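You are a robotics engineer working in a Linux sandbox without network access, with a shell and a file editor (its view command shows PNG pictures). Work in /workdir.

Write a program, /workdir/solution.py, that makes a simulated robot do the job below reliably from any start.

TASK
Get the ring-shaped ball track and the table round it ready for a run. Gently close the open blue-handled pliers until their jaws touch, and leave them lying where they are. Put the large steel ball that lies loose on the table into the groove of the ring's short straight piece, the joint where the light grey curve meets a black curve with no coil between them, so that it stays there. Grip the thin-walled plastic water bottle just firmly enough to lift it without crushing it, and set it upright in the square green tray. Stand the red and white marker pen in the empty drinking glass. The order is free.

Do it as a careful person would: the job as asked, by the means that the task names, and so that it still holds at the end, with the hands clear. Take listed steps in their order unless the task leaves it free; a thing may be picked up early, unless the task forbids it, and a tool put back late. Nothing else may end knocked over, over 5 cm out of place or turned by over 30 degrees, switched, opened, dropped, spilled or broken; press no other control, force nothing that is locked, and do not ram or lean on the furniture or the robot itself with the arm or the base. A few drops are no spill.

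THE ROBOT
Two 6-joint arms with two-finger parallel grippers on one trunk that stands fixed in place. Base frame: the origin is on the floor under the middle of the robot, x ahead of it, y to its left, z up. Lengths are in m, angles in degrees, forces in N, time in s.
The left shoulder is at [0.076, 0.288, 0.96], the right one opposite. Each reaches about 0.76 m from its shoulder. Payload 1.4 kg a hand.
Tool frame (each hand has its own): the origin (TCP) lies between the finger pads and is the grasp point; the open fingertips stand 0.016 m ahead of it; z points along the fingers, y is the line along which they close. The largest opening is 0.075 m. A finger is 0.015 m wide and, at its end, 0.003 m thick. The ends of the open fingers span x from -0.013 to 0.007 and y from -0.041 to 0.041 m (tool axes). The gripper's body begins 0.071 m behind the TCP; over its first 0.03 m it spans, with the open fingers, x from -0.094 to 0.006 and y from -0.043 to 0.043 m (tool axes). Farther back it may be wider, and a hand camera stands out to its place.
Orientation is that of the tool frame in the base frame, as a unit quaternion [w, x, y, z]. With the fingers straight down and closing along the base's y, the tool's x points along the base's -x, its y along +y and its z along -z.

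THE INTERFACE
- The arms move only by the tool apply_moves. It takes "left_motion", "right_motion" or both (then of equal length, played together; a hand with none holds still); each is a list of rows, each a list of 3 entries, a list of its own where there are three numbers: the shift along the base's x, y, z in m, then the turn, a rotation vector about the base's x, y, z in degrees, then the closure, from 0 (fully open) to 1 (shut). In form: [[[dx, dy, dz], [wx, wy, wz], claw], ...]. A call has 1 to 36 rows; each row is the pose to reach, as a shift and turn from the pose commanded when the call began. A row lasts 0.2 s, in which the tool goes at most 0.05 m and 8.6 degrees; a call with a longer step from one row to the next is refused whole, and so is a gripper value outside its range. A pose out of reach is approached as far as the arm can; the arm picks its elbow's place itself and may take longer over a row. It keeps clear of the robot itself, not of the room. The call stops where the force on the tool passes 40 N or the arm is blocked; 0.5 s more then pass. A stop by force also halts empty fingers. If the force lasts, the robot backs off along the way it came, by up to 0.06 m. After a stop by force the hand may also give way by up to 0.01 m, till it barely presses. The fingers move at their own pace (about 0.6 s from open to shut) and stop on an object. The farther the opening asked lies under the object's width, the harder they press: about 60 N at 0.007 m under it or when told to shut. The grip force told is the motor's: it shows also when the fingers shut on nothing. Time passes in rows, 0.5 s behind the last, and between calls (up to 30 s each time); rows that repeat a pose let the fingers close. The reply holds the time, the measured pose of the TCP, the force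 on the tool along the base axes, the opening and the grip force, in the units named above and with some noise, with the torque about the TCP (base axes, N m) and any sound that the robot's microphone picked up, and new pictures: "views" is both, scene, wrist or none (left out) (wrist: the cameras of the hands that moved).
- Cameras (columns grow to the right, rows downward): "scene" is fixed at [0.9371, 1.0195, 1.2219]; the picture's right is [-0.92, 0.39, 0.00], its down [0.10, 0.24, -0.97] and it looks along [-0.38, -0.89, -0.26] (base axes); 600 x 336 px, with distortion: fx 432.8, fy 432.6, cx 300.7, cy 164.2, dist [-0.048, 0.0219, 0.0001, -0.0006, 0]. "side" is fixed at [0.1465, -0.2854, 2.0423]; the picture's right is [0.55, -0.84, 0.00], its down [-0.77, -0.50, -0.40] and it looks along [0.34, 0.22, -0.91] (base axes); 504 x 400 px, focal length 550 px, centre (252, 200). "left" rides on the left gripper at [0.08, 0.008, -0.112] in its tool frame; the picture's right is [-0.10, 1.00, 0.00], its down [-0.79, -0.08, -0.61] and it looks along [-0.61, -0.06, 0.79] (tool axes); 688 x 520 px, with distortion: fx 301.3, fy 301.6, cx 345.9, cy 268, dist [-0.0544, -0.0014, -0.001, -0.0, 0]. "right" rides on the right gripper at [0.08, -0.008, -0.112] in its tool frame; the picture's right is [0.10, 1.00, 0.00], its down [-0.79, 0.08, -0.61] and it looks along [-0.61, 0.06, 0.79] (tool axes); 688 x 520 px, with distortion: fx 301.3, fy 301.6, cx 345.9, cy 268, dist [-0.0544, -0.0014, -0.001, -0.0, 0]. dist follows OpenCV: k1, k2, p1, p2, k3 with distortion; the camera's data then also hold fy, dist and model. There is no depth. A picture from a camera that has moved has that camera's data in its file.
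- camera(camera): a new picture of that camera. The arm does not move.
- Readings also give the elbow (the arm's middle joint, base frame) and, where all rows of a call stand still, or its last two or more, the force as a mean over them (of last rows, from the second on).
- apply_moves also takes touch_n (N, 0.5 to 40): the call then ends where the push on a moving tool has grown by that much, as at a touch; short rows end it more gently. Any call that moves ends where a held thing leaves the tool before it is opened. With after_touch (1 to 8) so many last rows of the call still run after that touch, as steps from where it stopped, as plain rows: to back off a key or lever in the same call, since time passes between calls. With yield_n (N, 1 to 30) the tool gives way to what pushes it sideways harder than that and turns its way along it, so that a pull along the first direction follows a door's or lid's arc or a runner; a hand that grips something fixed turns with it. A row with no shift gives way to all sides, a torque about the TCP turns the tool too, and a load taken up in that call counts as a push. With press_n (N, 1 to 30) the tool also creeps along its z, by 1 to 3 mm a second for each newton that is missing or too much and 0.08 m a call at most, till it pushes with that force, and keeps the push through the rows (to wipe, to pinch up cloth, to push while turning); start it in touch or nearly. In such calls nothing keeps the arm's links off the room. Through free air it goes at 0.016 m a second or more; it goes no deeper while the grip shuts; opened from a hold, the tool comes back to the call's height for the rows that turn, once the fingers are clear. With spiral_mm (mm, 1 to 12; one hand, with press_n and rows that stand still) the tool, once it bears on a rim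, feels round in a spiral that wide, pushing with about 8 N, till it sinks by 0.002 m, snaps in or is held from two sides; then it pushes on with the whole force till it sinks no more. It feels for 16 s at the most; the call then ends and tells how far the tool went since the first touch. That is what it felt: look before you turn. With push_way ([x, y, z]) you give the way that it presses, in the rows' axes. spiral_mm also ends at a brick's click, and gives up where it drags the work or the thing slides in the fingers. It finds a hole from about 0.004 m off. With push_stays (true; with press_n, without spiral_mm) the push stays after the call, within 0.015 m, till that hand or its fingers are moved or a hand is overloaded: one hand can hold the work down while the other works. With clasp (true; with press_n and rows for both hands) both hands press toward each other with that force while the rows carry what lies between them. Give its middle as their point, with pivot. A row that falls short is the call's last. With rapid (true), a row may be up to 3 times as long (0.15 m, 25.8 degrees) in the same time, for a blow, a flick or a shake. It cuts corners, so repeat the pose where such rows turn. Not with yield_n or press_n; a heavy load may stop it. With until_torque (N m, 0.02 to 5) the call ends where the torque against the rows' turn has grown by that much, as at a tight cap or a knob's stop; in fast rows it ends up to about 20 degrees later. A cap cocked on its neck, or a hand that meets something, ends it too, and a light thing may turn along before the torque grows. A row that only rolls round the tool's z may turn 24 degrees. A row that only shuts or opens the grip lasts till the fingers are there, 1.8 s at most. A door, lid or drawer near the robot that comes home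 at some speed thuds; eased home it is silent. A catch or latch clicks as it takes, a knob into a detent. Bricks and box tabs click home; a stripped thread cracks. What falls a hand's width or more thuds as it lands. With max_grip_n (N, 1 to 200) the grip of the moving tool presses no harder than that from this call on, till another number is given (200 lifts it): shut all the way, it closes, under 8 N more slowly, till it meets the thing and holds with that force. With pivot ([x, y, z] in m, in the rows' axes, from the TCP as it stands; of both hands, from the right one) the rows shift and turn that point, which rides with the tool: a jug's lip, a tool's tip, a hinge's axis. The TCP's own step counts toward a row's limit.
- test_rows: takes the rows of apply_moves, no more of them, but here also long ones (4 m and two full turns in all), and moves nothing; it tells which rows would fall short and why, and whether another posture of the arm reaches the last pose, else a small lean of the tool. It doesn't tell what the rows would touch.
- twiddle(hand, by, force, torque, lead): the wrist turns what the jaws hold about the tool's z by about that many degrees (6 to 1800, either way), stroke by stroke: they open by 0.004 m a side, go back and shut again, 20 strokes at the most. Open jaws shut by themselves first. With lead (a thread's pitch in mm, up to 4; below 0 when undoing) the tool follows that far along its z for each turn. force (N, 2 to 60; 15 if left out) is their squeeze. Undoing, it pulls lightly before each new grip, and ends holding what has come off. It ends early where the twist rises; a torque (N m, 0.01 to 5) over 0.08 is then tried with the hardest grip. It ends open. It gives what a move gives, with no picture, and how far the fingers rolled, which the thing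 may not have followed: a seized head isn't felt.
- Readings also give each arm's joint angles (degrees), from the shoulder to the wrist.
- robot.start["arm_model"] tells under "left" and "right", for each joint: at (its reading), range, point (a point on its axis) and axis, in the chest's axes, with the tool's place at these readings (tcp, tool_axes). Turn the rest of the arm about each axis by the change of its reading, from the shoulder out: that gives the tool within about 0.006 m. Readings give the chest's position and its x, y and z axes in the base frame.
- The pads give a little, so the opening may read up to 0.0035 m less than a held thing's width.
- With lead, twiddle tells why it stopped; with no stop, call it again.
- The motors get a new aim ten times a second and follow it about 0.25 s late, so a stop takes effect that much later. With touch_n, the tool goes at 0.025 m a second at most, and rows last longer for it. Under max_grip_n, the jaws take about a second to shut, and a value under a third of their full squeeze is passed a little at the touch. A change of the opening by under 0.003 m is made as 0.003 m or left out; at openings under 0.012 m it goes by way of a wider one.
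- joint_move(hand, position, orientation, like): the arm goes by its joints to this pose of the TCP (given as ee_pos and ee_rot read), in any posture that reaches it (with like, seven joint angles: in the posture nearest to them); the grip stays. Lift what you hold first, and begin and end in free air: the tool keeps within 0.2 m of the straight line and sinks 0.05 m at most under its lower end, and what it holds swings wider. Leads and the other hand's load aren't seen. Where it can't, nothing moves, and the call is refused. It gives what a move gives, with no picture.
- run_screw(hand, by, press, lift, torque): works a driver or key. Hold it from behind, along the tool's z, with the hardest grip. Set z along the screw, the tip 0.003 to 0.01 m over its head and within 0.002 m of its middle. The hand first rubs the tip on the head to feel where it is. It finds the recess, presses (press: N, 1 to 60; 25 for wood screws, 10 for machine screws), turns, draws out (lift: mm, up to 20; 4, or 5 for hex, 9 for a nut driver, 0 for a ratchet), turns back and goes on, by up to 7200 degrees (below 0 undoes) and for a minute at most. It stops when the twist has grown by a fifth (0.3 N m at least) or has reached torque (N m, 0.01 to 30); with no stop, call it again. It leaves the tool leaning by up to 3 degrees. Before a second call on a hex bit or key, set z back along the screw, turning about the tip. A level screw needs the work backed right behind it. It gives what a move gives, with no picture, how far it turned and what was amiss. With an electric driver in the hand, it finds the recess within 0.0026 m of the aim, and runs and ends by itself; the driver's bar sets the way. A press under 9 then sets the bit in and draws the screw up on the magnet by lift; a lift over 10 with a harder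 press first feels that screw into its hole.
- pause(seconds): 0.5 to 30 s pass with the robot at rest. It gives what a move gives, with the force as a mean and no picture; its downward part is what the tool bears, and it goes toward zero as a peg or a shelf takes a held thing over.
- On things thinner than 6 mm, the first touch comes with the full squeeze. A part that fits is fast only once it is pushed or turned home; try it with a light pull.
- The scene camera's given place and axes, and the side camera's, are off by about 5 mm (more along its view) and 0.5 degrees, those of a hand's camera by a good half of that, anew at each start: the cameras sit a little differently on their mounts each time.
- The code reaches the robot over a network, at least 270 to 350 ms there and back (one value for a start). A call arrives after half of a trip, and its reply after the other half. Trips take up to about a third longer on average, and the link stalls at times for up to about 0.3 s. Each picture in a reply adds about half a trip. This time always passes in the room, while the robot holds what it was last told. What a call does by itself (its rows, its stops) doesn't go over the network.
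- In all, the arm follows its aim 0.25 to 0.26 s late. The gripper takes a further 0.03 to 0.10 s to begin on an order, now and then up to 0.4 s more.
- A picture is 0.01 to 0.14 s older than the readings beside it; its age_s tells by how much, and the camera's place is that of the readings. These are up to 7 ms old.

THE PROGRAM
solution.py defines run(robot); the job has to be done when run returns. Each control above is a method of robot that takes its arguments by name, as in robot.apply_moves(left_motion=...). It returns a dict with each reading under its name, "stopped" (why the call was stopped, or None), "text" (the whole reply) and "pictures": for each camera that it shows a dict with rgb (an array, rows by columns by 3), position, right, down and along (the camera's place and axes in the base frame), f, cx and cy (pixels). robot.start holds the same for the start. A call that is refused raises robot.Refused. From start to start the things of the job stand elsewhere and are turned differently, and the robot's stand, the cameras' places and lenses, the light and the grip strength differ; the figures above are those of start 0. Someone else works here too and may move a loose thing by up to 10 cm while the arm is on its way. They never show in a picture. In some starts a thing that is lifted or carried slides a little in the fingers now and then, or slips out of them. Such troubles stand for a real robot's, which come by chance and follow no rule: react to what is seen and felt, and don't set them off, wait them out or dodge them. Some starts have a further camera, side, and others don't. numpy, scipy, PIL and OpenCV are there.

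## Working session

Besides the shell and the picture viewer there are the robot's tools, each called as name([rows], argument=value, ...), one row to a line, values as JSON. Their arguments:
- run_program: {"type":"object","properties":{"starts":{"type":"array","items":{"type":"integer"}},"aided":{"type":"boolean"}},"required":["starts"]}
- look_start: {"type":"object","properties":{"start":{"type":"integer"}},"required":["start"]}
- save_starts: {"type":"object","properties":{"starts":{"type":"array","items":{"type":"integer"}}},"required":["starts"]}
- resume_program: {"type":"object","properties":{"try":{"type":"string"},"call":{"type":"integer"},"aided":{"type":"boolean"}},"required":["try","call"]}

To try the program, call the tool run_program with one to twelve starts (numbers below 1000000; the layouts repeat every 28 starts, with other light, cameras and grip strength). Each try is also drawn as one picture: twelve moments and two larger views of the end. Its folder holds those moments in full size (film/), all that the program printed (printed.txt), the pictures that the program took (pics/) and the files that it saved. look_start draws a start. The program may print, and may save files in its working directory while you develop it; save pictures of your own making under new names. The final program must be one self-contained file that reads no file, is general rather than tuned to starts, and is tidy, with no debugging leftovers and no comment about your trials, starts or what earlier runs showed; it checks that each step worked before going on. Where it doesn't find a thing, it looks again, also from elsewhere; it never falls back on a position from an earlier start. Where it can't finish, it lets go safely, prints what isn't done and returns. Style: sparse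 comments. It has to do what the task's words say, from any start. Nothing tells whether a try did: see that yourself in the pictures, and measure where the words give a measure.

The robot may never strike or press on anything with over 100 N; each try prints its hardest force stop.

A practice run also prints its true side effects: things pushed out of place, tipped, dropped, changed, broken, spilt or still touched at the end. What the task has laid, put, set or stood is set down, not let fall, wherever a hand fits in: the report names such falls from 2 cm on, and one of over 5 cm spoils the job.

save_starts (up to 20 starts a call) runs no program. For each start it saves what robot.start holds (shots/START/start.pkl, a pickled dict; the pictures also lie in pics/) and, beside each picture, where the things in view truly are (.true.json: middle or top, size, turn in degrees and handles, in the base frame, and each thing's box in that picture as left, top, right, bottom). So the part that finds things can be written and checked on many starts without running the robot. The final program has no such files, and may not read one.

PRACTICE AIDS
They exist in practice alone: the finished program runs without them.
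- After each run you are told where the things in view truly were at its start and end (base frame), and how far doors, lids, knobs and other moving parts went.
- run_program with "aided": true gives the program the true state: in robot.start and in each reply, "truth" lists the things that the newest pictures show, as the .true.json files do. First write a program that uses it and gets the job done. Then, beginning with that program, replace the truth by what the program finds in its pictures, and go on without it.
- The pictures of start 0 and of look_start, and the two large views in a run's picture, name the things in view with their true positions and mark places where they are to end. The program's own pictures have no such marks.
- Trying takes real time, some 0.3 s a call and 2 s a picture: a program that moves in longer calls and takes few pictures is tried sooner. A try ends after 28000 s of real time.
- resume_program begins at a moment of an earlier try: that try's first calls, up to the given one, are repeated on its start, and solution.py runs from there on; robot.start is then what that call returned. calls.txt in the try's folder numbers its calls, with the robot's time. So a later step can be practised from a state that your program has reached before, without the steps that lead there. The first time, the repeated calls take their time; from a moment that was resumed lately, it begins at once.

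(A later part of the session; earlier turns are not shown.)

run_program(starts=[3003,3006,3012,3025,2800,2804,2822,2823,2801,2805,2807,2809], aided=true)

```text
start 3003: the program ran to its end; ended at 503 s after 200 calls; force stops 0; side effects: none; picture: runs/031_start3003/film.png
truly, at the start (base frame, m): pliers handle middle [0.374, 0.027, 0.755], turned to 25.0 degrees (shut 0.0, open 30.0); large steel ball middle [0.509, 0.127, 0.759], turned -46.0 degrees; straight track groove top [0.62, 0.227, 0.791], turned -10.0 degrees; water bottle middle [0.778, -0.124, 0.856], turned -119.0 degrees; pin tray top [0.566, -0.127, 0.752], turned -135.0 degrees; marker pen middle [0.491, -0.062, 0.759], turned -156.0 degrees; rinsing glass middle [0.713, 0.027, 0.796], turned -58.0 degrees; long-nose pliers middle [0.41, 0.057, 0.755], turned -45.0 degrees; speckled track curve middle [0.518, 0.301, 0.787], turned -135.0 degrees; pin tray middle [0.566, -0.127, 0.76], turned -135.0 degrees; steel ball middle [0.478, 0.411, 0.798], turned -135.0 degrees
truly, at the end (base frame, m): pliers handle middle [0.374, 0.027, 0.755], turned to 25.0 degrees (shut 0.0, open 30.0); large steel ball middle [0.617, 0.225, 0.805], turned 77.0 degrees; straight track groove top [0.619, 0.224, 0.791], turned -10.0 degrees; water bottle middle [0.778, -0.124, 0.856], turned -119.0 degrees; pin tray top [0.566, -0.127, 0.752], turned -135.0 degrees; marker pen middle [0.491, -0.062, 0.759], turned -156.0 degrees; rinsing glass middle [0.713, 0.027, 0.796], turned -58.0 degrees; coil lead middle [0.448, 0.459, 0.796]; steel ball middle [0.478, 0.411, 0.798], turned -135.0 degrees; taped coil middle [0.482, 0.435, 0.789], turned -98.0 degrees; speckled track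 curve middle [0.518, 0.301, 0.787], turned -135.0 degrees; sensor wire middle [0.425, 0.632, 0.754]; jumper wire middle [0.621, 0.421, 0.796]; sensor wire middle [0.433, 0.632, 0.755]; charcoal track curve middle [0.56, 0.554, 0.783], turned -135.0 degrees; jumper wire middle [0.636, 0.415, 0.791]
truly, parts that move: pliers handle turns from 0 (shut) to 30 (open) degrees: 25 at the start, 25 to 25 on the way, 25 at the end; tare button slides from 0 (shut) to 2 (open) mm: -0 at the start, -0 to -0 on the way, -0 at the end
155   mouth 0.88 [ 0. -2.]
163   tilt 14 gap 0.0091 ball [-1, 2, 18] g [0.619, 0.224] -10.0 c [0.518, 0.301]
166   push 5 -3.5 [-1.4  1. ] ball [-1, 2, 18] g [0.619, 0.224] -10.0 c [0.518, 0.301]
169   push 24 -5.4 [-0.3 -1.5] ball [-2, 0, 14] g [0.619, 0.225] -10.0 c [0.518, 0.301]
201 all done
stops []
t 502.4

start 3006: the program ran to its end; ended at 476 s after 191 calls; force stops 0; side effects: none; picture: runs/031_start3006/film.png
truly, at the start (base frame, m): pliers handle middle [0.339, -0.009, 0.755], turned to 25.0 degrees (shut 0.0, open 30.0); large steel ball middle [0.522, 0.103, 0.759], turned 132.0 degrees; straight track groove top [0.584, 0.192, 0.791], turned -10.0 degrees; water bottle middle [0.631, -0.1, 0.856], turned 176.0 degrees; pin tray top [0.53, -0.163, 0.752], turned -135.0 degrees; marker pen middle [0.494, -0.079, 0.759], turned -145.0 degrees; rinsing glass middle [0.59, 0.024, 0.796], turned -58.0 degrees; pin tray middle [0.53, -0.163, 0.76], turned -135.0 degrees; long-nose pliers middle [0.375, 0.021, 0.755], turned -45.0 degrees; lid middle [0.631, -0.1, 0.96], turned 176.0 degrees; speckled track curve middle [0.483, 0.266, 0.787], turned -135.0 degrees; steel ball middle [0.443, 0.376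, 0.798], turned -135.0 degrees; coil lead middle [0.412, 0.424, 0.796]; taped coil middle [0.446, 0.4, 0.789], turned -98.0 degrees; straight track piece middle [0.583, 0.187, 0.781], turned -10.0 degrees; sensor wire middle [0.51, 0.366, 0.791]
truly, at the end (base frame, m): pliers handle middle [0.339, -0.009, 0.755], turned to 25.0 degrees (shut 0.0, open 30.0); large steel ball middle [0.585, 0.192, 0.805], turned 160.0 degrees; straight track groove top [0.584, 0.192, 0.791], turned -10.0 degrees; water bottle middle [0.631, -0.1, 0.856], turned 176.0 degrees; pin tray top [0.53, -0.163, 0.752], turned -135.0 degrees; marker pen middle [0.494, -0.079, 0.759], turned -145.0 degrees; rinsing glass middle [0.59, 0.024, 0.796], turned -58.0 degrees; coil lead middle [0.412, 0.424, 0.796]; steel ball middle [0.443, 0.376, 0.798], turned -135.0 degrees; taped coil middle [0.446, 0.4, 0.789], turned -98.0 degrees; sensor wire middle [0.511, 0.379, 0.792]; sensor wire middle [0.51, 0.366, 0.791]; speckled track curve middle [0.483, 0.266, 0.787], turned -135.0 degrees; sensor wire middle [0.39, 0.597, 0.754]; charcoal track curve middle [0.525, 0.519, 0.783], turned -135.0 degrees; sensor wire middle [0.398, 0.597, 0.755]
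truly, parts that move: pliers handle turns from 0 (shut) to 30 (open) degrees: 25 at the start, 25 to 25 on the way, 25 at the end; tare button slides from 0 (shut) to 2 (open) mm: -0 at the start, -0 to -0 on the way, -0 at the end
145   mouth 0.91 [-0.5 -2.5]
155   tilt 10 gap 0.0089 ball [2, 1, 18] g [0.584, 0.192] -10.0 c [0.483, 0.266]
158   push 5 -3.8 [-2.8  1. ] ball [0, 1, 18] g [0.585, 0.192] -10.0 c [0.483, 0.266]
161   push 24 -5.7 [-0.1 -0.3] ball [1, 0, 14] g [0.584, 0.192] -10.0 c [0.483, 0.266]
192 all done
stops []
t 475.8

start 3012: the program ran to its end; ended at 599 s after 243 calls; force stops 0; side effects: none; picture: runs/031_start3012/film.png
truly, at the start (base frame, m): pliers handle middle [0.374, 0.027, 0.755], turned to 25.0 degrees (shut 0.0, open 30.0); large steel ball middle [0.532, 0.122, 0.759], turned -52.0 degrees; straight track groove top [0.62, 0.227, 0.791], turned -10.0 degrees; water bottle middle [0.754, 0.022, 0.856], turned 172.0 degrees; pin tray top [0.566, -0.127, 0.752], turned -135.0 degrees; marker pen middle [0.465, -0.059, 0.759], turned 28.0 degrees; rinsing glass middle [0.573, 0.06, 0.796], turned -127.0 degrees; pin tray middle [0.566, -0.127, 0.76], turned -135.0 degrees; long-nose pliers middle [0.41, 0.057, 0.755], turned -45.0 degrees; speckled track curve middle [0.518, 0.301, 0.787], turned -135.0 degrees; steel ball middle [0.478, 0.411, 0.798], turned -135.0 degrees
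truly, at the end (base frame, m): pliers handle middle [0.374, 0.027, 0.755], turned to 25.0 degrees (shut 0.0, open 30.0); large steel ball middle [0.615, 0.227, 0.807], turned -9.0 degrees; straight track groove top [0.62, 0.226, 0.791], turned -9.0 degrees; water bottle middle [0.754, 0.022, 0.856], turned 172.0 degrees; pin tray top [0.566, -0.127, 0.752], turned -135.0 degrees; marker pen middle [0.465, -0.059, 0.759], turned 28.0 degrees; rinsing glass middle [0.573, 0.06, 0.796], turned -127.0 degrees; coil lead middle [0.448, 0.459, 0.796]; steel ball middle [0.478, 0.411, 0.798], turned -135.0 degrees; taped coil middle [0.482, 0.435, 0.789], turned -98.0 degrees; sensor wire middle [0.545, 0.402, 0.791]; sensor wire middle [0.546, 0.414, 0.792]; speckled track curve middle [0.518, 0.301, 0.787], turned -135.0 degrees; sensor wire middle [0.425, 0.632, 0.754]; sensor wire middle [0.433, 0.632, 0.755]; charcoal track curve middle [0.56, 0.554, 0.783], turned -135.0 degrees
truly, parts that move: pliers handle turns from 0 (shut) to 30 (open) degrees: 25 at the start, 25 to 25 on the way, 25 at the end; tare button slides from 0 (shut) to 2 (open) mm: -0 at the start, -0 to -0 on the way, -0 at the end
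154   mouth 0.88 [-2. -2.]
162   tilt 17 gap 0.0101 ball [-4, 1, 19] g [0.619, 0.226] -9.0 c [0.518, 0.301]
165   push 5 -6.9 [-6.   0.2] ball [-5, 1, 18] g [0.62, 0.226] -10.0 c [0.518, 0.301]
168   push 24 -3.9 [ 0.1 -1.7] ball [-5, 1, 16] g [0.62, 0.226] -9.0 c [0.518, 0.301]
203   mouth 0.89 [-1.5 -1.5]
207   tilt 16 gap 0.0091 ball [-5, 1, 16] g [0.62, 0.226] -9.0 c [0.518, 0.301]
210   push 5 -2.3 [1.1 1.5] ball [-5, 1, 16] g [0.62, 0.226] -9.0 c [0.518, 0.301]
213   push 24 -1.7 [ 0.3 -0.2] ball [-5, 0, 16] g [0.62, 0.226] -9.0 c [0.518, 0.301]
244 not done: press the ball home
stops []
t 598.6

start 3025: the program ran to its end; ended at 486 s after 201 calls; force stops 0; side effects: none; picture: runs/031_start3025/film.png
truly, at the start (base frame, m): pliers handle middle [0.374, -0.044, 0.755], turned to 25.0 degrees (shut 0.0, open 30.0); large steel ball middle [0.532, 0.081, 0.759], turned -119.0 degrees; straight track groove top [0.62, 0.157, 0.791], turned -10.0 degrees; water bottle middle [0.736, -0.228, 0.856], turned 33.0 degrees; pin tray top [0.566, -0.198, 0.752], turned -135.0 degrees; marker pen middle [0.463, -0.129, 0.759], turned 29.0 degrees; rinsing glass middle [0.643, -0.026, 0.796], turned -159.0 degrees; coil lead middle [0.448, 0.388, 0.796]; steel ball middle [0.478, 0.341, 0.798], turned -135.0 degrees; taped coil middle [0.482, 0.365, 0.789], turned -98.0 degrees; speckled track curve middle [0.518, 0.231, 0.787], turned -135.0 degrees; long-nose pliers middle [0.41, -0.014, 0.755], turned -45.0 degrees; sensor wire middle [0.545, 0.331, 0.791]; sensor wire middle [0.546, 0.344, 0.792]; jumper wire middle [0.621, 0.35, 0.796]; sensor wire middle [0.425, 0.562, 0.754]
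truly, at the end (base frame, m): pliers handle middle [0.374, -0.044, 0.755], turned to 25.0 degrees (shut 0.0, open 30.0); large steel ball middle [0.619, 0.157, 0.806], turned -92.0 degrees; straight track groove top [0.619, 0.156, 0.791], turned -10.0 degrees; water bottle middle [0.736, -0.228, 0.856], turned 33.0 degrees; pin tray top [0.566, -0.198, 0.752], turned -135.0 degrees; marker pen middle [0.463, -0.129, 0.759], turned 29.0 degrees; rinsing glass middle [0.643, -0.026, 0.796], turned -159.0 degrees; coil lead middle [0.448, 0.388, 0.796]; steel ball middle [0.478, 0.341, 0.798], turned -135.0 degrees; taped coil middle [0.482, 0.365, 0.789], turned -98.0 degrees; sensor wire middle [0.546, 0.344, 0.792]; sensor wire middle [0.545, 0.331, 0.791]; sensor wire middle [0.425, 0.562, 0.754]; sensor wire middle [0.433, 0.562, 0.755]; coil lead middle [0.454, 0.575, 0.754]; speckled track curve middle [0.518, 0.231, 0.787], turned -135.0 degrees
truly, parts that move: pliers handle turns from 0 (shut) to 30 (open) degrees: 25 at the start, 25 to 25 on the way, 25 at the end; tare button slides from 0 (shut) to 2 (open) mm: -0 at the start, -0 to -0 on the way, -0 at the end
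158   mouth 0.92 [-0.  -3.5]
164   tilt 14 gap 0.0092 ball [-1, 1, 18] g [0.62, 0.157] -10.0 c [0.518, 0.231]
167   push 5 -1.6 [0.7 0.3] ball [-1, 2, 18] g [0.62, 0.156] -10.0 c [0.518, 0.231]
171   push 24 -4.5 [-1.1 -1.7] ball [0, 1, 15] g [0.619, 0.156] -10.0 c [0.518, 0.231]
202 all done
stops []
t 486.2

start 2800: the program ran to its end; ended at 477 s after 189 calls; force stops 0; side effects: track link tipped; track link was pushed out of place; picture: runs/031_start2800/film.png
truly, at the start (base frame, m): pliers handle middle [0.409, -0.009, 0.755], turned to 25.0 degrees (shut 0.0, open 30.0); large steel ball middle [0.569, 0.082, 0.759], turned 27.0 degrees; straight track groove top [0.655, 0.192, 0.791], turned -10.0 degrees; water bottle middle [0.74, -0.22, 0.856], turned -77.0 degrees; pin tray top [0.601, -0.163, 0.752], turned -135.0 degrees; marker pen middle [0.638, -0.028, 0.759], turned 108.0 degrees; rinsing glass middle [0.769, 0.03, 0.796], turned -38.0 degrees; long-nose pliers middle [0.446, 0.021, 0.755], turned -45.0 degrees; speckled track curve middle [0.554, 0.266, 0.787], turned -135.0 degrees; coil lead middle [0.483, 0.424, 0.796]
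truly, at the end (base frame, m): pliers handle middle [0.409, -0.009, 0.755], turned to 25.0 degrees (shut 0.0, open 30.0); large steel ball middle [0.809, 0.336, 0.76], turned 151.0 degrees; straight track groove top [0.678, 0.238, 0.771], turned 44.0 degrees; water bottle middle [0.74, -0.22, 0.856], turned -77.0 degrees; pin tray top [0.601, -0.163, 0.752], turned -135.0 degrees; marker pen middle [0.638, -0.028, 0.759], turned 108.0 degrees; rinsing glass middle [0.769, 0.03, 0.796], turned -38.0 degrees; taped coil middle [0.517, 0.4, 0.789], turned -99.0 degrees; speckled track curve middle [0.545, 0.264, 0.787], turned -138.0 degrees; sensor wire middle [0.46, 0.597, 0.754]; sensor wire middle [0.468, 0.597, 0.755]; coil lead middle [0.489, 0.61, 0.754]; coil lead middle [0.478, 0.617, 0.752]; charcoal track curve middle [0.596, 0.519, 0.783], turned -135.0 degrees; jumper wire middle [0.656, 0.385, 0.796]; jumper wire middle [0.669, 0.368, 0.799]
truly, parts that move: pliers handle turns from 0 (shut) to 30 (open) degrees: 25 at the start, 25 to 25 on the way, 25 at the end
148   mouth 0.79 [ 1.  -0.5]
152   tilt 22 gap 0.011 ball [1, 1, 18] g [0.655, 0.192] -10.0 c [0.554, 0.266]
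155   push 5 -7.6 [-9.1  0.9] ball [0, 0, 17] g [0.661, 0.191] -9.0 c [0.553, 0.266]
158   push 24 -11.4 [-2.1  2.7] ball [0, 1, 17] g [0.663, 0.193] -9.0 c [0.55, 0.266]
190 all done
stops []
t 476.4

start 2804: the program ran to its end; ended at 464 s after 185 calls; force stops 0; side effects: none; picture: runs/031_start2804/film.png
truly, at the start (base frame, m): pliers handle middle [0.409, -0.009, 0.755], turned to 25.0 degrees (shut 0.0, open 30.0); large steel ball middle [0.59, 0.12, 0.759], turned -32.0 degrees; straight track groove top [0.655, 0.192, 0.791], turned -10.0 degrees; water bottle middle [0.754, -0.043, 0.856], turned 29.0 degrees; pin tray top [0.601, -0.163, 0.752], turned -135.0 degrees; marker pen middle [0.462, -0.076, 0.759], turned -40.0 degrees; rinsing glass middle [0.666, 0.048, 0.796], turned -145.0 degrees; coil lead middle [0.483, 0.424, 0.796]; steel ball middle [0.514, 0.376, 0.798], turned -135.0 degrees; taped coil middle [0.517, 0.4, 0.789], turned -98.0 degrees; speckled track curve middle [0.554, 0.266, 0.787], turned -135.0 degrees; sensor wire middle [0.581, 0.366, 0.791]; long-nose pliers middle [0.446, 0.021, 0.755], turned -45.0 degrees; sensor wire middle [0.581, 0.379, 0.792]; jumper wire middle [0.656, 0.385, 0.796]; sensor wire middle [0.46, 0.597, 0.754]
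truly, at the end (base frame, m): pliers handle middle [0.409, -0.009, 0.755], turned to 25.0 degrees (shut 0.0, open 30.0); large steel ball middle [0.655, 0.191, 0.806], turned -20.0 degrees; straight track groove top [0.656, 0.191, 0.791], turned -9.0 degrees; water bottle middle [0.754, -0.043, 0.856], turned 29.0 degrees; pin tray top [0.601, -0.163, 0.752], turned -135.0 degrees; marker pen middle [0.462, -0.076, 0.759], turned -40.0 degrees; rinsing glass middle [0.666, 0.048, 0.796], turned -145.0 degrees; coil lead middle [0.483, 0.424, 0.796]; taped coil middle [0.517, 0.4, 0.789], turned -98.0 degrees; sensor wire middle [0.581, 0.379, 0.792]; sensor wire middle [0.581, 0.366, 0.791]; speckled track curve middle [0.554, 0.266, 0.787], turned -135.0 degrees; sensor wire middle [0.46, 0.597, 0.754]; sensor wire middle [0.468, 0.597, 0.755]; coil lead middle [0.489, 0.61, 0.754]; coil lead middle [0.478, 0.617, 0.752]
truly, parts that move: pliers handle turns from 0 (shut) to 30 (open) degrees: 25 at the start, 25 to 25 on the way, 25 at the end
143   mouth 0.81 [-1. -4.]
149   tilt 22 gap 0.0106 ball [0, 1, 18] g [0.655, 0.191] -10.0 c [0.554, 0.266]
152   push 5 -5.2 [-3.1  0. ] ball [-1, 1, 18] g [0.656, 0.191] -10.0 c [0.554, 0.266]
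155   push 24 -5.0 [-0.7  1. ] ball [-1, 1, 15] g [0.655, 0.191] -9.0 c [0.554, 0.266]
186 all done
stops [(154, 'held thing l')]
t 464.2

start 2822: the program ran to its end; ended at 711 s after 290 calls; force stops 0; side effects: none; picture: runs/031_start2822/film.png
truly, at the start (base frame, m): pliers handle middle [0.409, -0.079, 0.755], turned to 25.0 degrees (shut 0.0, open 30.0); large steel ball middle [0.57, 0.061, 0.759], turned -107.0 degrees; straight track groove top [0.655, 0.121, 0.791], turned -10.0 degrees; water bottle middle [0.805, -0.261, 0.856], turned -136.0 degrees; pin tray top [0.601, -0.233, 0.752], turned -135.0 degrees; marker pen middle [0.525, -0.153, 0.759], turned -114.0 degrees; rinsing glass middle [0.633, -0.027, 0.796], turned -101.0 degrees; coil lead middle [0.483, 0.353, 0.796]; steel ball middle [0.513, 0.305, 0.798], turned -135.0 degrees; taped coil middle [0.517, 0.329, 0.789], turned -98.0 degrees; long-nose pliers middle [0.446, -0.049, 0.755], turned -45.0 degrees; sensor wire middle [0.581, 0.296, 0.791]; sensor wire middle [0.581, 0.308, 0.792]; speckled track curve middle [0.554, 0.195, 0.787], turned -135.0 degrees; sensor wire middle [0.46, 0.526, 0.754]; sensor wire middle [0.468, 0.526, 0.755]
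truly, at the end (base frame, m): pliers handle middle [0.409, -0.079, 0.755], turned to 25.0 degrees (shut 0.0, open 30.0); large steel ball middle [0.656, 0.121, 0.804], turned -121.0 degrees; straight track groove top [0.655, 0.121, 0.791], turned -9.0 degrees; water bottle middle [0.805, -0.261, 0.856], turned -136.0 degrees; pin tray top [0.601, -0.233, 0.752], turned -135.0 degrees; marker pen middle [0.525, -0.153, 0.759], turned -114.0 degrees; rinsing glass middle [0.633, -0.027, 0.796], turned -101.0 degrees; taped coil middle [0.517, 0.329, 0.789], turned -98.0 degrees; sensor wire middle [0.46, 0.526, 0.754]; sensor wire middle [0.468, 0.526, 0.755]; coil lead middle [0.478, 0.547, 0.752]; coil lead middle [0.489, 0.539, 0.754]; charcoal track curve middle [0.596, 0.448, 0.783], turned -135.0 degrees; speckled track curve middle [0.554, 0.195, 0.787], turned -135.0 degrees; pin tray middle [0.601, -0.233, 0.76], turned -135.0 degrees; jumper wire middle [0.669, 0.297, 0.799]
truly, parts that move: pliers handle turns from 0 (shut) to 30 (open) degrees: 25 at the start, 25 to 25 on the way, 25 at the end
247   mouth 0.67 [-2. -2.]
253   tilt 24 gap 0.0118 ball [2, 1, 18] g [0.655, 0.121] -10.0 c [0.554, 0.195]
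256   push 5 -3.1 [-0.8 -0.1] ball [1, 1, 17] g [0.655, 0.12] -9.0 c [0.554, 0.195]
259   push 24 -6.7 [-0.4 -0.7] ball [1, 0, 13] g [0.655, 0.121] -9.0 c [0.554, 0.195]
291 all done
stops []
t 710.9

start 2823: the program ran to its end; ended at 497 s after 197 calls; force stops 0; side effects: none; picture: runs/031_start2823/film.png
truly, at the start (base frame, m): pliers handle middle [0.409, -0.079, 0.755], turned to 25.0 degrees (shut 0.0, open 30.0); large steel ball middle [0.564, 0.035, 0.759], turned 165.0 degrees; straight track groove top [0.655, 0.121, 0.791], turned -10.0 degrees; water bottle middle [0.809, -0.229, 0.856], turned 51.0 degrees; pin tray top [0.601, -0.233, 0.752], turned -135.0 degrees; marker pen middle [0.59, -0.06, 0.759], turned 33.0 degrees; rinsing glass middle [0.733, -0.156, 0.796], turned 97.0 degrees; coil lead middle [0.483, 0.353, 0.796]; steel ball middle [0.514, 0.305, 0.798], turned -135.0 degrees; taped coil middle [0.517, 0.329, 0.789], turned -98.0 degrees; long-nose pliers middle [0.446, -0.049, 0.755], turned -45.0 degrees; sensor wire middle [0.581, 0.296, 0.791]; sensor wire middle [0.581, 0.308, 0.792]; speckled track curve middle [0.554, 0.195, 0.787], turned -135.0 degrees; sensor wire middle [0.46, 0.526, 0.754]; sensor wire middle [0.468, 0.526, 0.755]
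truly, at the end (base frame, m): pliers handle middle [0.409, -0.079, 0.755], turned to 25.0 degrees (shut 0.0, open 30.0); large steel ball middle [0.656, 0.12, 0.804], turned -170.0 degrees; straight track groove top [0.657, 0.12, 0.791], turned -9.0 degrees; water bottle middle [0.809, -0.229, 0.856], turned 51.0 degrees; pin tray top [0.601, -0.233, 0.752], turned -135.0 degrees; marker pen middle [0.59, -0.06, 0.759], turned 33.0 degrees; rinsing glass middle [0.733, -0.156, 0.796], turned 97.0 degrees; taped coil middle [0.517, 0.329, 0.789], turned -98.0 degrees; sensor wire middle [0.46, 0.526, 0.754]; sensor wire middle [0.468, 0.526, 0.755]; coil lead middle [0.478, 0.546, 0.752]; coil lead middle [0.489, 0.539, 0.754]; charcoal track curve middle [0.596, 0.448, 0.783], turned -135.0 degrees; speckled track curve middle [0.554, 0.195, 0.787], turned -135.0 degrees; pin tray middle [0.601, -0.233, 0.76], turned -135.0 degrees; controller board middle [0.638, 0.336, 0.757], turned 5.0 degrees
truly, parts that move: pliers handle turns from 0 (shut) to 30 (open) degrees: 25 at the start, 25 to 25 on the way, 25 at the end
157   mouth 0.83 [-1.5 -2.5]
161   tilt 26 gap 0.0115 ball [-1, 1, 18] g [0.657, 0.12] -9.0 c [0.554, 0.195]
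164   push 5 -4.5 [-0.8 -0.7] ball [-1, 1, 18] g [0.657, 0.12] -9.0 c [0.554, 0.195]
167   push 24 -6.9 [ 0.3 -0.4] ball [-1, 0, 13] g [0.657, 0.12] -9.0 c [0.554, 0.195]
198 all done
stops []
t 496.4

start 2801: the program ran to its end; ended at 467 s after 185 calls; force stops 0; side effects: none; picture: runs/031_start2801/film.png
truly, at the start (base frame, m): pliers handle middle [0.374, -0.044, 0.755], turned to 25.0 degrees (shut 0.0, open 30.0); large steel ball middle [0.532, 0.081, 0.759], turned -119.0 degrees; straight track groove top [0.62, 0.156, 0.791], turned -10.0 degrees; water bottle middle [0.736, -0.228, 0.856], turned 33.0 degrees; pin tray top [0.566, -0.198, 0.752], turned -135.0 degrees; marker pen middle [0.463, -0.129, 0.759], turned 29.0 degrees; rinsing glass middle [0.643, -0.026, 0.796], turned -159.0 degrees; coil lead middle [0.448, 0.388, 0.796]; steel ball middle [0.478, 0.341, 0.798], turned -135.0 degrees; taped coil middle [0.482, 0.365, 0.789], turned -98.0 degrees; speckled track curve middle [0.518, 0.231, 0.787], turned -135.0 degrees; sensor wire middle [0.545, 0.331, 0.791]; sensor wire middle [0.546, 0.344, 0.792]; long-nose pliers middle [0.41, -0.014, 0.755], turned -45.0 degrees; jumper wire middle [0.621, 0.35, 0.796]; pin tray middle [0.566, -0.198, 0.76], turned -135.0 degrees
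truly, at the end (base frame, m): pliers handle middle [0.374, -0.044, 0.755], turned to 25.0 degrees (shut 0.0, open 30.0); large steel ball middle [0.62, 0.153, 0.805], turned -88.0 degrees; straight track groove top [0.62, 0.153, 0.791], turned -10.0 degrees; water bottle middle [0.736, -0.228, 0.856], turned 33.0 degrees; pin tray top [0.566, -0.198, 0.752], turned -135.0 degrees; marker pen middle [0.463, -0.129, 0.759], turned 29.0 degrees; rinsing glass middle [0.643, -0.026, 0.796], turned -159.0 degrees; coil lead middle [0.448, 0.388, 0.796]; taped coil middle [0.482, 0.365, 0.789], turned -98.0 degrees; sensor wire middle [0.546, 0.344, 0.792]; sensor wire middle [0.545, 0.331, 0.791]; sensor wire middle [0.425, 0.562, 0.754]; sensor wire middle [0.433, 0.562, 0.755]; speckled track curve middle [0.518, 0.231, 0.787], turned -135.0 degrees; coil lead middle [0.454, 0.575, 0.754]; coil lead middle [0.442, 0.582, 0.752]
truly, parts that move: pliers handle turns from 0 (shut) to 30 (open) degrees: 25 at the start, 25 to 25 on the way, 25 at the end; tare button slides from 0 (shut) to 2 (open) mm: -0 at the start, -0 to -0 on the way, -0 at the end
145   mouth 0.85 [ 0.5 -3. ]
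149   tilt 16 gap 0.0094 ball [-1, 1, 18] g [0.62, 0.153] -10.0 c [0.518, 0.231]
152   push 5 -2.3 [-0.1  0.1] ball [0, 1, 18] g [0.62, 0.153] -10.0 c [0.518, 0.231]
155   push 24 -5.6 [-0.  -1.2] ball [0, 0, 14] g [0.62, 0.153] -10.0 c [0.518, 0.231]
186 all done
stops []
t 467.1

start 2805: the program ran to its end; ended at 480 s after 193 calls; force stops 0; side effects: none; picture: runs/031_start2805/film.png
truly, at the start (base frame, m): pliers handle middle [0.374, 0.027, 0.755], turned to 25.0 degrees (shut 0.0, open 30.0); large steel ball middle [0.53, 0.16, 0.759], turned 2.0 degrees; straight track groove top [0.62, 0.227, 0.791], turned -10.0 degrees; water bottle middle [0.753, -0.1, 0.856], turned -116.0 degrees; pin tray top [0.566, -0.127, 0.752], turned -135.0 degrees; marker pen middle [0.506, 0.046, 0.759], turned 138.0 degrees; rinsing glass middle [0.686, 0.055, 0.796], turned -140.0 degrees; pin tray middle [0.566, -0.127, 0.76], turned -135.0 degrees; long-nose pliers middle [0.41, 0.057, 0.755], turned -45.0 degrees; speckled track curve middle [0.518, 0.301, 0.787], turned -135.0 degrees; lid middle [0.753, -0.1, 0.96], turned -116.0 degrees; steel ball middle [0.478, 0.411, 0.798], turned -135.0 degrees
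truly, at the end (base frame, m): pliers handle middle [0.374, 0.027, 0.755], turned to 25.0 degrees (shut 0.0, open 30.0); large steel ball middle [0.619, 0.225, 0.805], turned 114.0 degrees; straight track groove top [0.619, 0.225, 0.791], turned -9.0 degrees; water bottle middle [0.753, -0.1, 0.856], turned -116.0 degrees; pin tray top [0.566, -0.127, 0.752], turned -135.0 degrees; marker pen middle [0.506, 0.046, 0.759], turned 138.0 degrees; rinsing glass middle [0.686, 0.055, 0.796], turned -140.0 degrees; coil lead middle [0.448, 0.459, 0.796]; steel ball middle [0.478, 0.411, 0.798], turned -135.0 degrees; taped coil middle [0.482, 0.435, 0.789], turned -98.0 degrees; speckled track curve middle [0.518, 0.301, 0.787], turned -135.0 degrees; sensor wire middle [0.425, 0.632, 0.754]; sensor wire middle [0.433, 0.632, 0.755]; jumper wire middle [0.621, 0.421, 0.796]; charcoal track curve middle [0.56, 0.554, 0.783], turned -135.0 degrees; jumper wire middle [0.633, 0.403, 0.799]
truly, parts that move: pliers handle turns from 0 (shut) to 30 (open) degrees: 25 at the start, 25 to 25 on the way, 25 at the end; tare button slides from 0 (shut) to 2 (open) mm: -0 at the start, -0 to -0 on the way, -0 at the end
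149   mouth 0.91 [-1.  -1.5]
157   tilt 14 gap 0.01 ball [0, 1, 18] g [0.619, 0.225] -9.0 c [0.518, 0.301]
160   push 5 -1.8 [ 1.4 -0.1] ball [0, 1, 18] g [0.619, 0.225] -9.0 c [0.518, 0.301]
163   push 24 -5.4 [-0.1 -0.6] ball [0, 0, 14] g [0.619, 0.225] -9.0 c [0.518, 0.301]
194 all done
stops []
t 480.1

start 2807: the program ran to its end; ended at 481 s after 194 calls; force stops 0; side effects: none; picture: runs/031_start2807/film.png
truly, at the start (base frame, m): pliers handle middle [0.374, 0.027, 0.755], turned to 25.0 degrees (shut 0.0, open 30.0); large steel ball middle [0.509, 0.127, 0.759], turned -46.0 degrees; straight track groove top [0.62, 0.227, 0.791], turned -10.0 degrees; water bottle middle [0.778, -0.124, 0.856], turned -119.0 degrees; pin tray top [0.566, -0.127, 0.752], turned -135.0 degrees; marker pen middle [0.491, -0.062, 0.759], turned -156.0 degrees; rinsing glass middle [0.713, 0.027, 0.796], turned -58.0 degrees; long-nose pliers middle [0.41, 0.057, 0.755], turned -45.0 degrees; speckled track curve middle [0.518, 0.301, 0.787], turned -135.0 degrees; pin tray middle [0.566, -0.127, 0.76], turned -135.0 degrees; steel ball middle [0.478, 0.411, 0.798], turned -135.0 degrees; coil lead middle [0.448, 0.459, 0.796]; taped coil middle [0.482, 0.435, 0.789], turned -98.0 degrees
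truly, at the end (base frame, m): pliers handle middle [0.374, 0.027, 0.755], turned to 25.0 degrees (shut 0.0, open 30.0); large steel ball middle [0.618, 0.224, 0.805], turned 29.0 degrees; straight track groove top [0.619, 0.223, 0.791], turned -9.0 degrees; water bottle middle [0.778, -0.124, 0.856], turned -119.0 degrees; pin tray top [0.566, -0.127, 0.752], turned -135.0 degrees; marker pen middle [0.491, -0.062, 0.759], turned -156.0 degrees; rinsing glass middle [0.713, 0.027, 0.796], turned -58.0 degrees; coil lead middle [0.448, 0.459, 0.796]; steel ball middle [0.478, 0.411, 0.798], turned -135.0 degrees; taped coil middle [0.482, 0.435, 0.789], turned -98.0 degrees; speckled track curve middle [0.518, 0.301, 0.787], turned -135.0 degrees; sensor wire middle [0.425, 0.632, 0.754]; sensor wire middle [0.433, 0.632, 0.755]; charcoal track curve middle [0.56, 0.554, 0.783], turned -135.0 degrees; jumper wire middle [0.633, 0.403, 0.799]; coil lead middle [0.454, 0.645, 0.754]
truly, parts that move: pliers handle turns from 0 (shut) to 30 (open) degrees: 25 at the start, 25 to 25 on the way, 25 at the end; tare button slides from 0 (shut) to 2 (open) mm: -0 at the start, -0 to -0 on the way, -0 at the end
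147   mouth 0.89 [-1.  -1.5]
158   tilt 14 gap 0.009 ball [-1, 2, 18] g [0.619, 0.223] -9.0 c [0.518, 0.301]
161   push 5 -4.4 [2.4 0.8] ball [0, 1, 18] g [0.619, 0.223] -9.0 c [0.518, 0.301]
164   push 24 -6.3 [-0.6 -1.3] ball [-1, 1, 14] g [0.619, 0.223] -9.0 c [0.518, 0.301]
195 all done
stops []
t 480.8

start 2809: the program ran to its end; ended at 473 s after 187 calls; force stops 0; side effects: none; picture: runs/031_start2809/film.png
truly, at the start (base frame, m): pliers handle middle [0.339, -0.009, 0.755], turned to 25.0 degrees (shut 0.0, open 30.0); large steel ball middle [0.494, 0.106, 0.759], turned -177.0 degrees; straight track groove top [0.584, 0.192, 0.791], turned -10.0 degrees; water bottle middle [0.718, -0.103, 0.856], turned 149.0 degrees; pin tray top [0.53, -0.163, 0.752], turned -135.0 degrees; marker pen middle [0.354, -0.076, 0.759], turned 131.0 degrees; rinsing glass middle [0.624, -0.049, 0.796], turned 128.0 degrees; pin tray middle [0.53, -0.163, 0.76], turned -135.0 degrees; long-nose pliers middle [0.375, 0.021, 0.755], turned -45.0 degrees; speckled track curve middle [0.483, 0.266, 0.787], turned -135.0 degrees; lid middle [0.718, -0.103, 0.96], turned 148.0 degrees; steel ball middle [0.443, 0.376, 0.798], turned -135.0 degrees; coil lead middle [0.412, 0.424, 0.796]; taped coil middle [0.446, 0.4, 0.789], turned -98.0 degrees; straight track piece middle [0.583, 0.187, 0.781], turned -10.0 degrees; sensor wire middle [0.51, 0.366, 0.791]
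truly, at the end (base frame, m): pliers handle middle [0.339, -0.009, 0.755], turned to 25.0 degrees (shut 0.0, open 30.0); large steel ball middle [0.586, 0.192, 0.805], turned -58.0 degrees; straight track groove top [0.584, 0.192, 0.791], turned -9.0 degrees; water bottle middle [0.718, -0.103, 0.856], turned 149.0 degrees; pin tray top [0.53, -0.163, 0.752], turned -135.0 degrees; marker pen middle [0.354, -0.076, 0.759], turned 131.0 degrees; rinsing glass middle [0.624, -0.049, 0.796], turned 128.0 degrees; coil lead middle [0.412, 0.424, 0.796]; steel ball middle [0.443, 0.376, 0.798], turned -135.0 degrees; taped coil middle [0.446, 0.4, 0.789], turned -98.0 degrees; sensor wire middle [0.511, 0.379, 0.792]; sensor wire middle [0.51, 0.366, 0.791]; speckled track curve middle [0.483, 0.266, 0.787], turned -135.0 degrees; sensor wire middle [0.39, 0.597, 0.754]; charcoal track curve middle [0.525, 0.519, 0.783], turned -135.0 degrees; sensor wire middle [0.398, 0.597, 0.755]
truly, parts that move: pliers handle turns from 0 (shut) to 30 (open) degrees: 25 at the start, 25 to 25 on the way, 25 at the end; tare button slides from 0 (shut) to 2 (open) mm: -0 at the start, -0 to -0 on the way, -0 at the end
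145   mouth 0.86 [-1.  -1.5]
151   tilt 10 gap 0.0104 ball [1, 1, 18] g [0.585, 0.192] -10.0 c [0.483, 0.266]
154   push 5 -2.2 [ 0.1 -1.2] ball [1, 0, 17] g [0.585, 0.192] -10.0 c [0.483, 0.266]
157   push 24 -4.3 [-0.9 -1. ] ball [1, 0, 14] g [0.585, 0.192] -9.0 c [0.483, 0.266]
188 all done
stops []
t 472.8
```

```bash
cd /workdir && wc -l src/*.py && diff -r /tmp/src_024 src | head -250; ls runs | tail -30
```

```text
  160 src/a_kin.py
  286 src/b_cal.py
  300 src/c_see.py
   95 src/d_solids.py
  365 src/e_arm.py
  223 src/f_job.py
  416 src/g_tasks.py
 1845 total
diff -r /tmp/src_024/a_kin.py src/a_kin.py
27a28
> LIPS = [(-0.0074, 0.063), (0.0094, 0.054)]
diff -r /tmp/src_024/c_see.py src/c_see.py
167a168,176
> def mouth_pattern():
>     """The ball in the straight piece: a bright break in the dark band between the groove's lips."""
>     pattern = [(black, 0.059, -2, grid([-0.005, -0.002, 0.002, 0.005], [0, 0.003])),
>                (black, 0.059, 2, grid([-0.012, -0.01, 0.01, 0.012], [0, 0.003]))]
>     for (inward, height), way in zip(LIPS, (1, -1)):
>         pattern += edge(black, height, grid(way * np.array([-0.014, -0.011, 0.011, 0.014]), [inward]), (0.0008, 0.002))
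>     return pattern
> 
> 
diff -r /tmp/src_024/e_arm.py src/e_arm.py
7a8
> TOUCH = 5
280a282,290
> 
>     def push(self, force):
>         """Presses down for a moment, and tells how high the tool then lies under a light touch."""
>         peak, touch = self.joints - np.outer([force, TOUCH], self.sag(self.joints))
>         self.send(np.r_[np.linspace(self.command, peak, 14)[1:], 4 * [peak], np.linspace(peak, touch, 12)])
>         self.rest()
>         height = self.pose()[0][2]
>         self.send(np.linspace(self.command, self.joints, 7)[1:])
>         return height
diff -r /tmp/src_024/f_job.py src/f_job.py
15a16
>         self.ball_pressed = False
diff -r /tmp/src_024/g_tasks.py src/g_tasks.py
30a31,33
> PRESS_FORCE = 24
> 
> 
34a38,41
> def ball_pressed(job):
>     return ball_seated(job) and job.ball_pressed
> 
> 
41c48
<     mouth = ring.point(0, 0.002, 0.069)
---
>     mouth = ring.point(0.003, 0.002, 0.071)
62a70,92
> def press_ball(job):
>     """The ball is a tight fit. It spins on the groove's lips, so the fingertips straddle it along the groove."""
>     ring, arms, tilt = job.thing("ring"), list(job.arms.values()), np.arange(0, 40, 2)
>     spread = np.radians(np.maximum(tilt + 15, 33))
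>     r = tool_axes(ring.yaw, tilt, 90)
>     p = ring.point(0, 0.0024, 0.0593) - (0.016 + BALL_RADIUS * np.cos(spread))[:, None] * r[..., 2]
>     costs = [arm.rate(p, r, -0.03 * r[..., 2], 0.014, ["ring", "seated ball"]) + tilt / 5 for arm in arms]
>     hand, k = cheapest(costs, "press the ball")
>     arm, p, r = arms[hand], p[k], r[k]
>     arm.open(2 * BALL_RADIUS * np.sin(spread[k]))
>     arm.approach(p - 0.03 * r[:, 2], r)
>     ball = search({0: mouth_pattern()}, [arm.look()], job.thing("seated ball").at * [1, 1, 0] + ring.at * UP, 0.012, 0.0005, [ring.yaw])
>     if ball.score < 0.4:
>         raise Failed("the ball does not show in the groove")
>     p = p + ball.at - ring.at
>     arm.reach(p - 0.007 * r[:, 2], r)
>     arm.lower(p, r, tries=1)
>     try:
>         job.ball_pressed = arm.push(TOUCH) - arm.push(PRESS_FORCE) > 0.002
>     finally:
>         arm.back_out()
> 
> 
355a386
>     "press the ball home": (ball_pressed, press_ball),
024_start149261
024_start2235
024_start268524
024_start41572
024_start453869
024_start481463
024_start587486
024_start686153
024_start68981
024_start862136
024_start864309
024_start891457
025_start891457
026_start891457
027_start458397
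028_start891457
029_start891457
030_start481463
031_start2800
031_start2801
031_start2804
031_start2805
031_start2807
031_start2809
031_start2822
031_start2823
031_start3003
031_start3006
031_start3012
031_start3025
```

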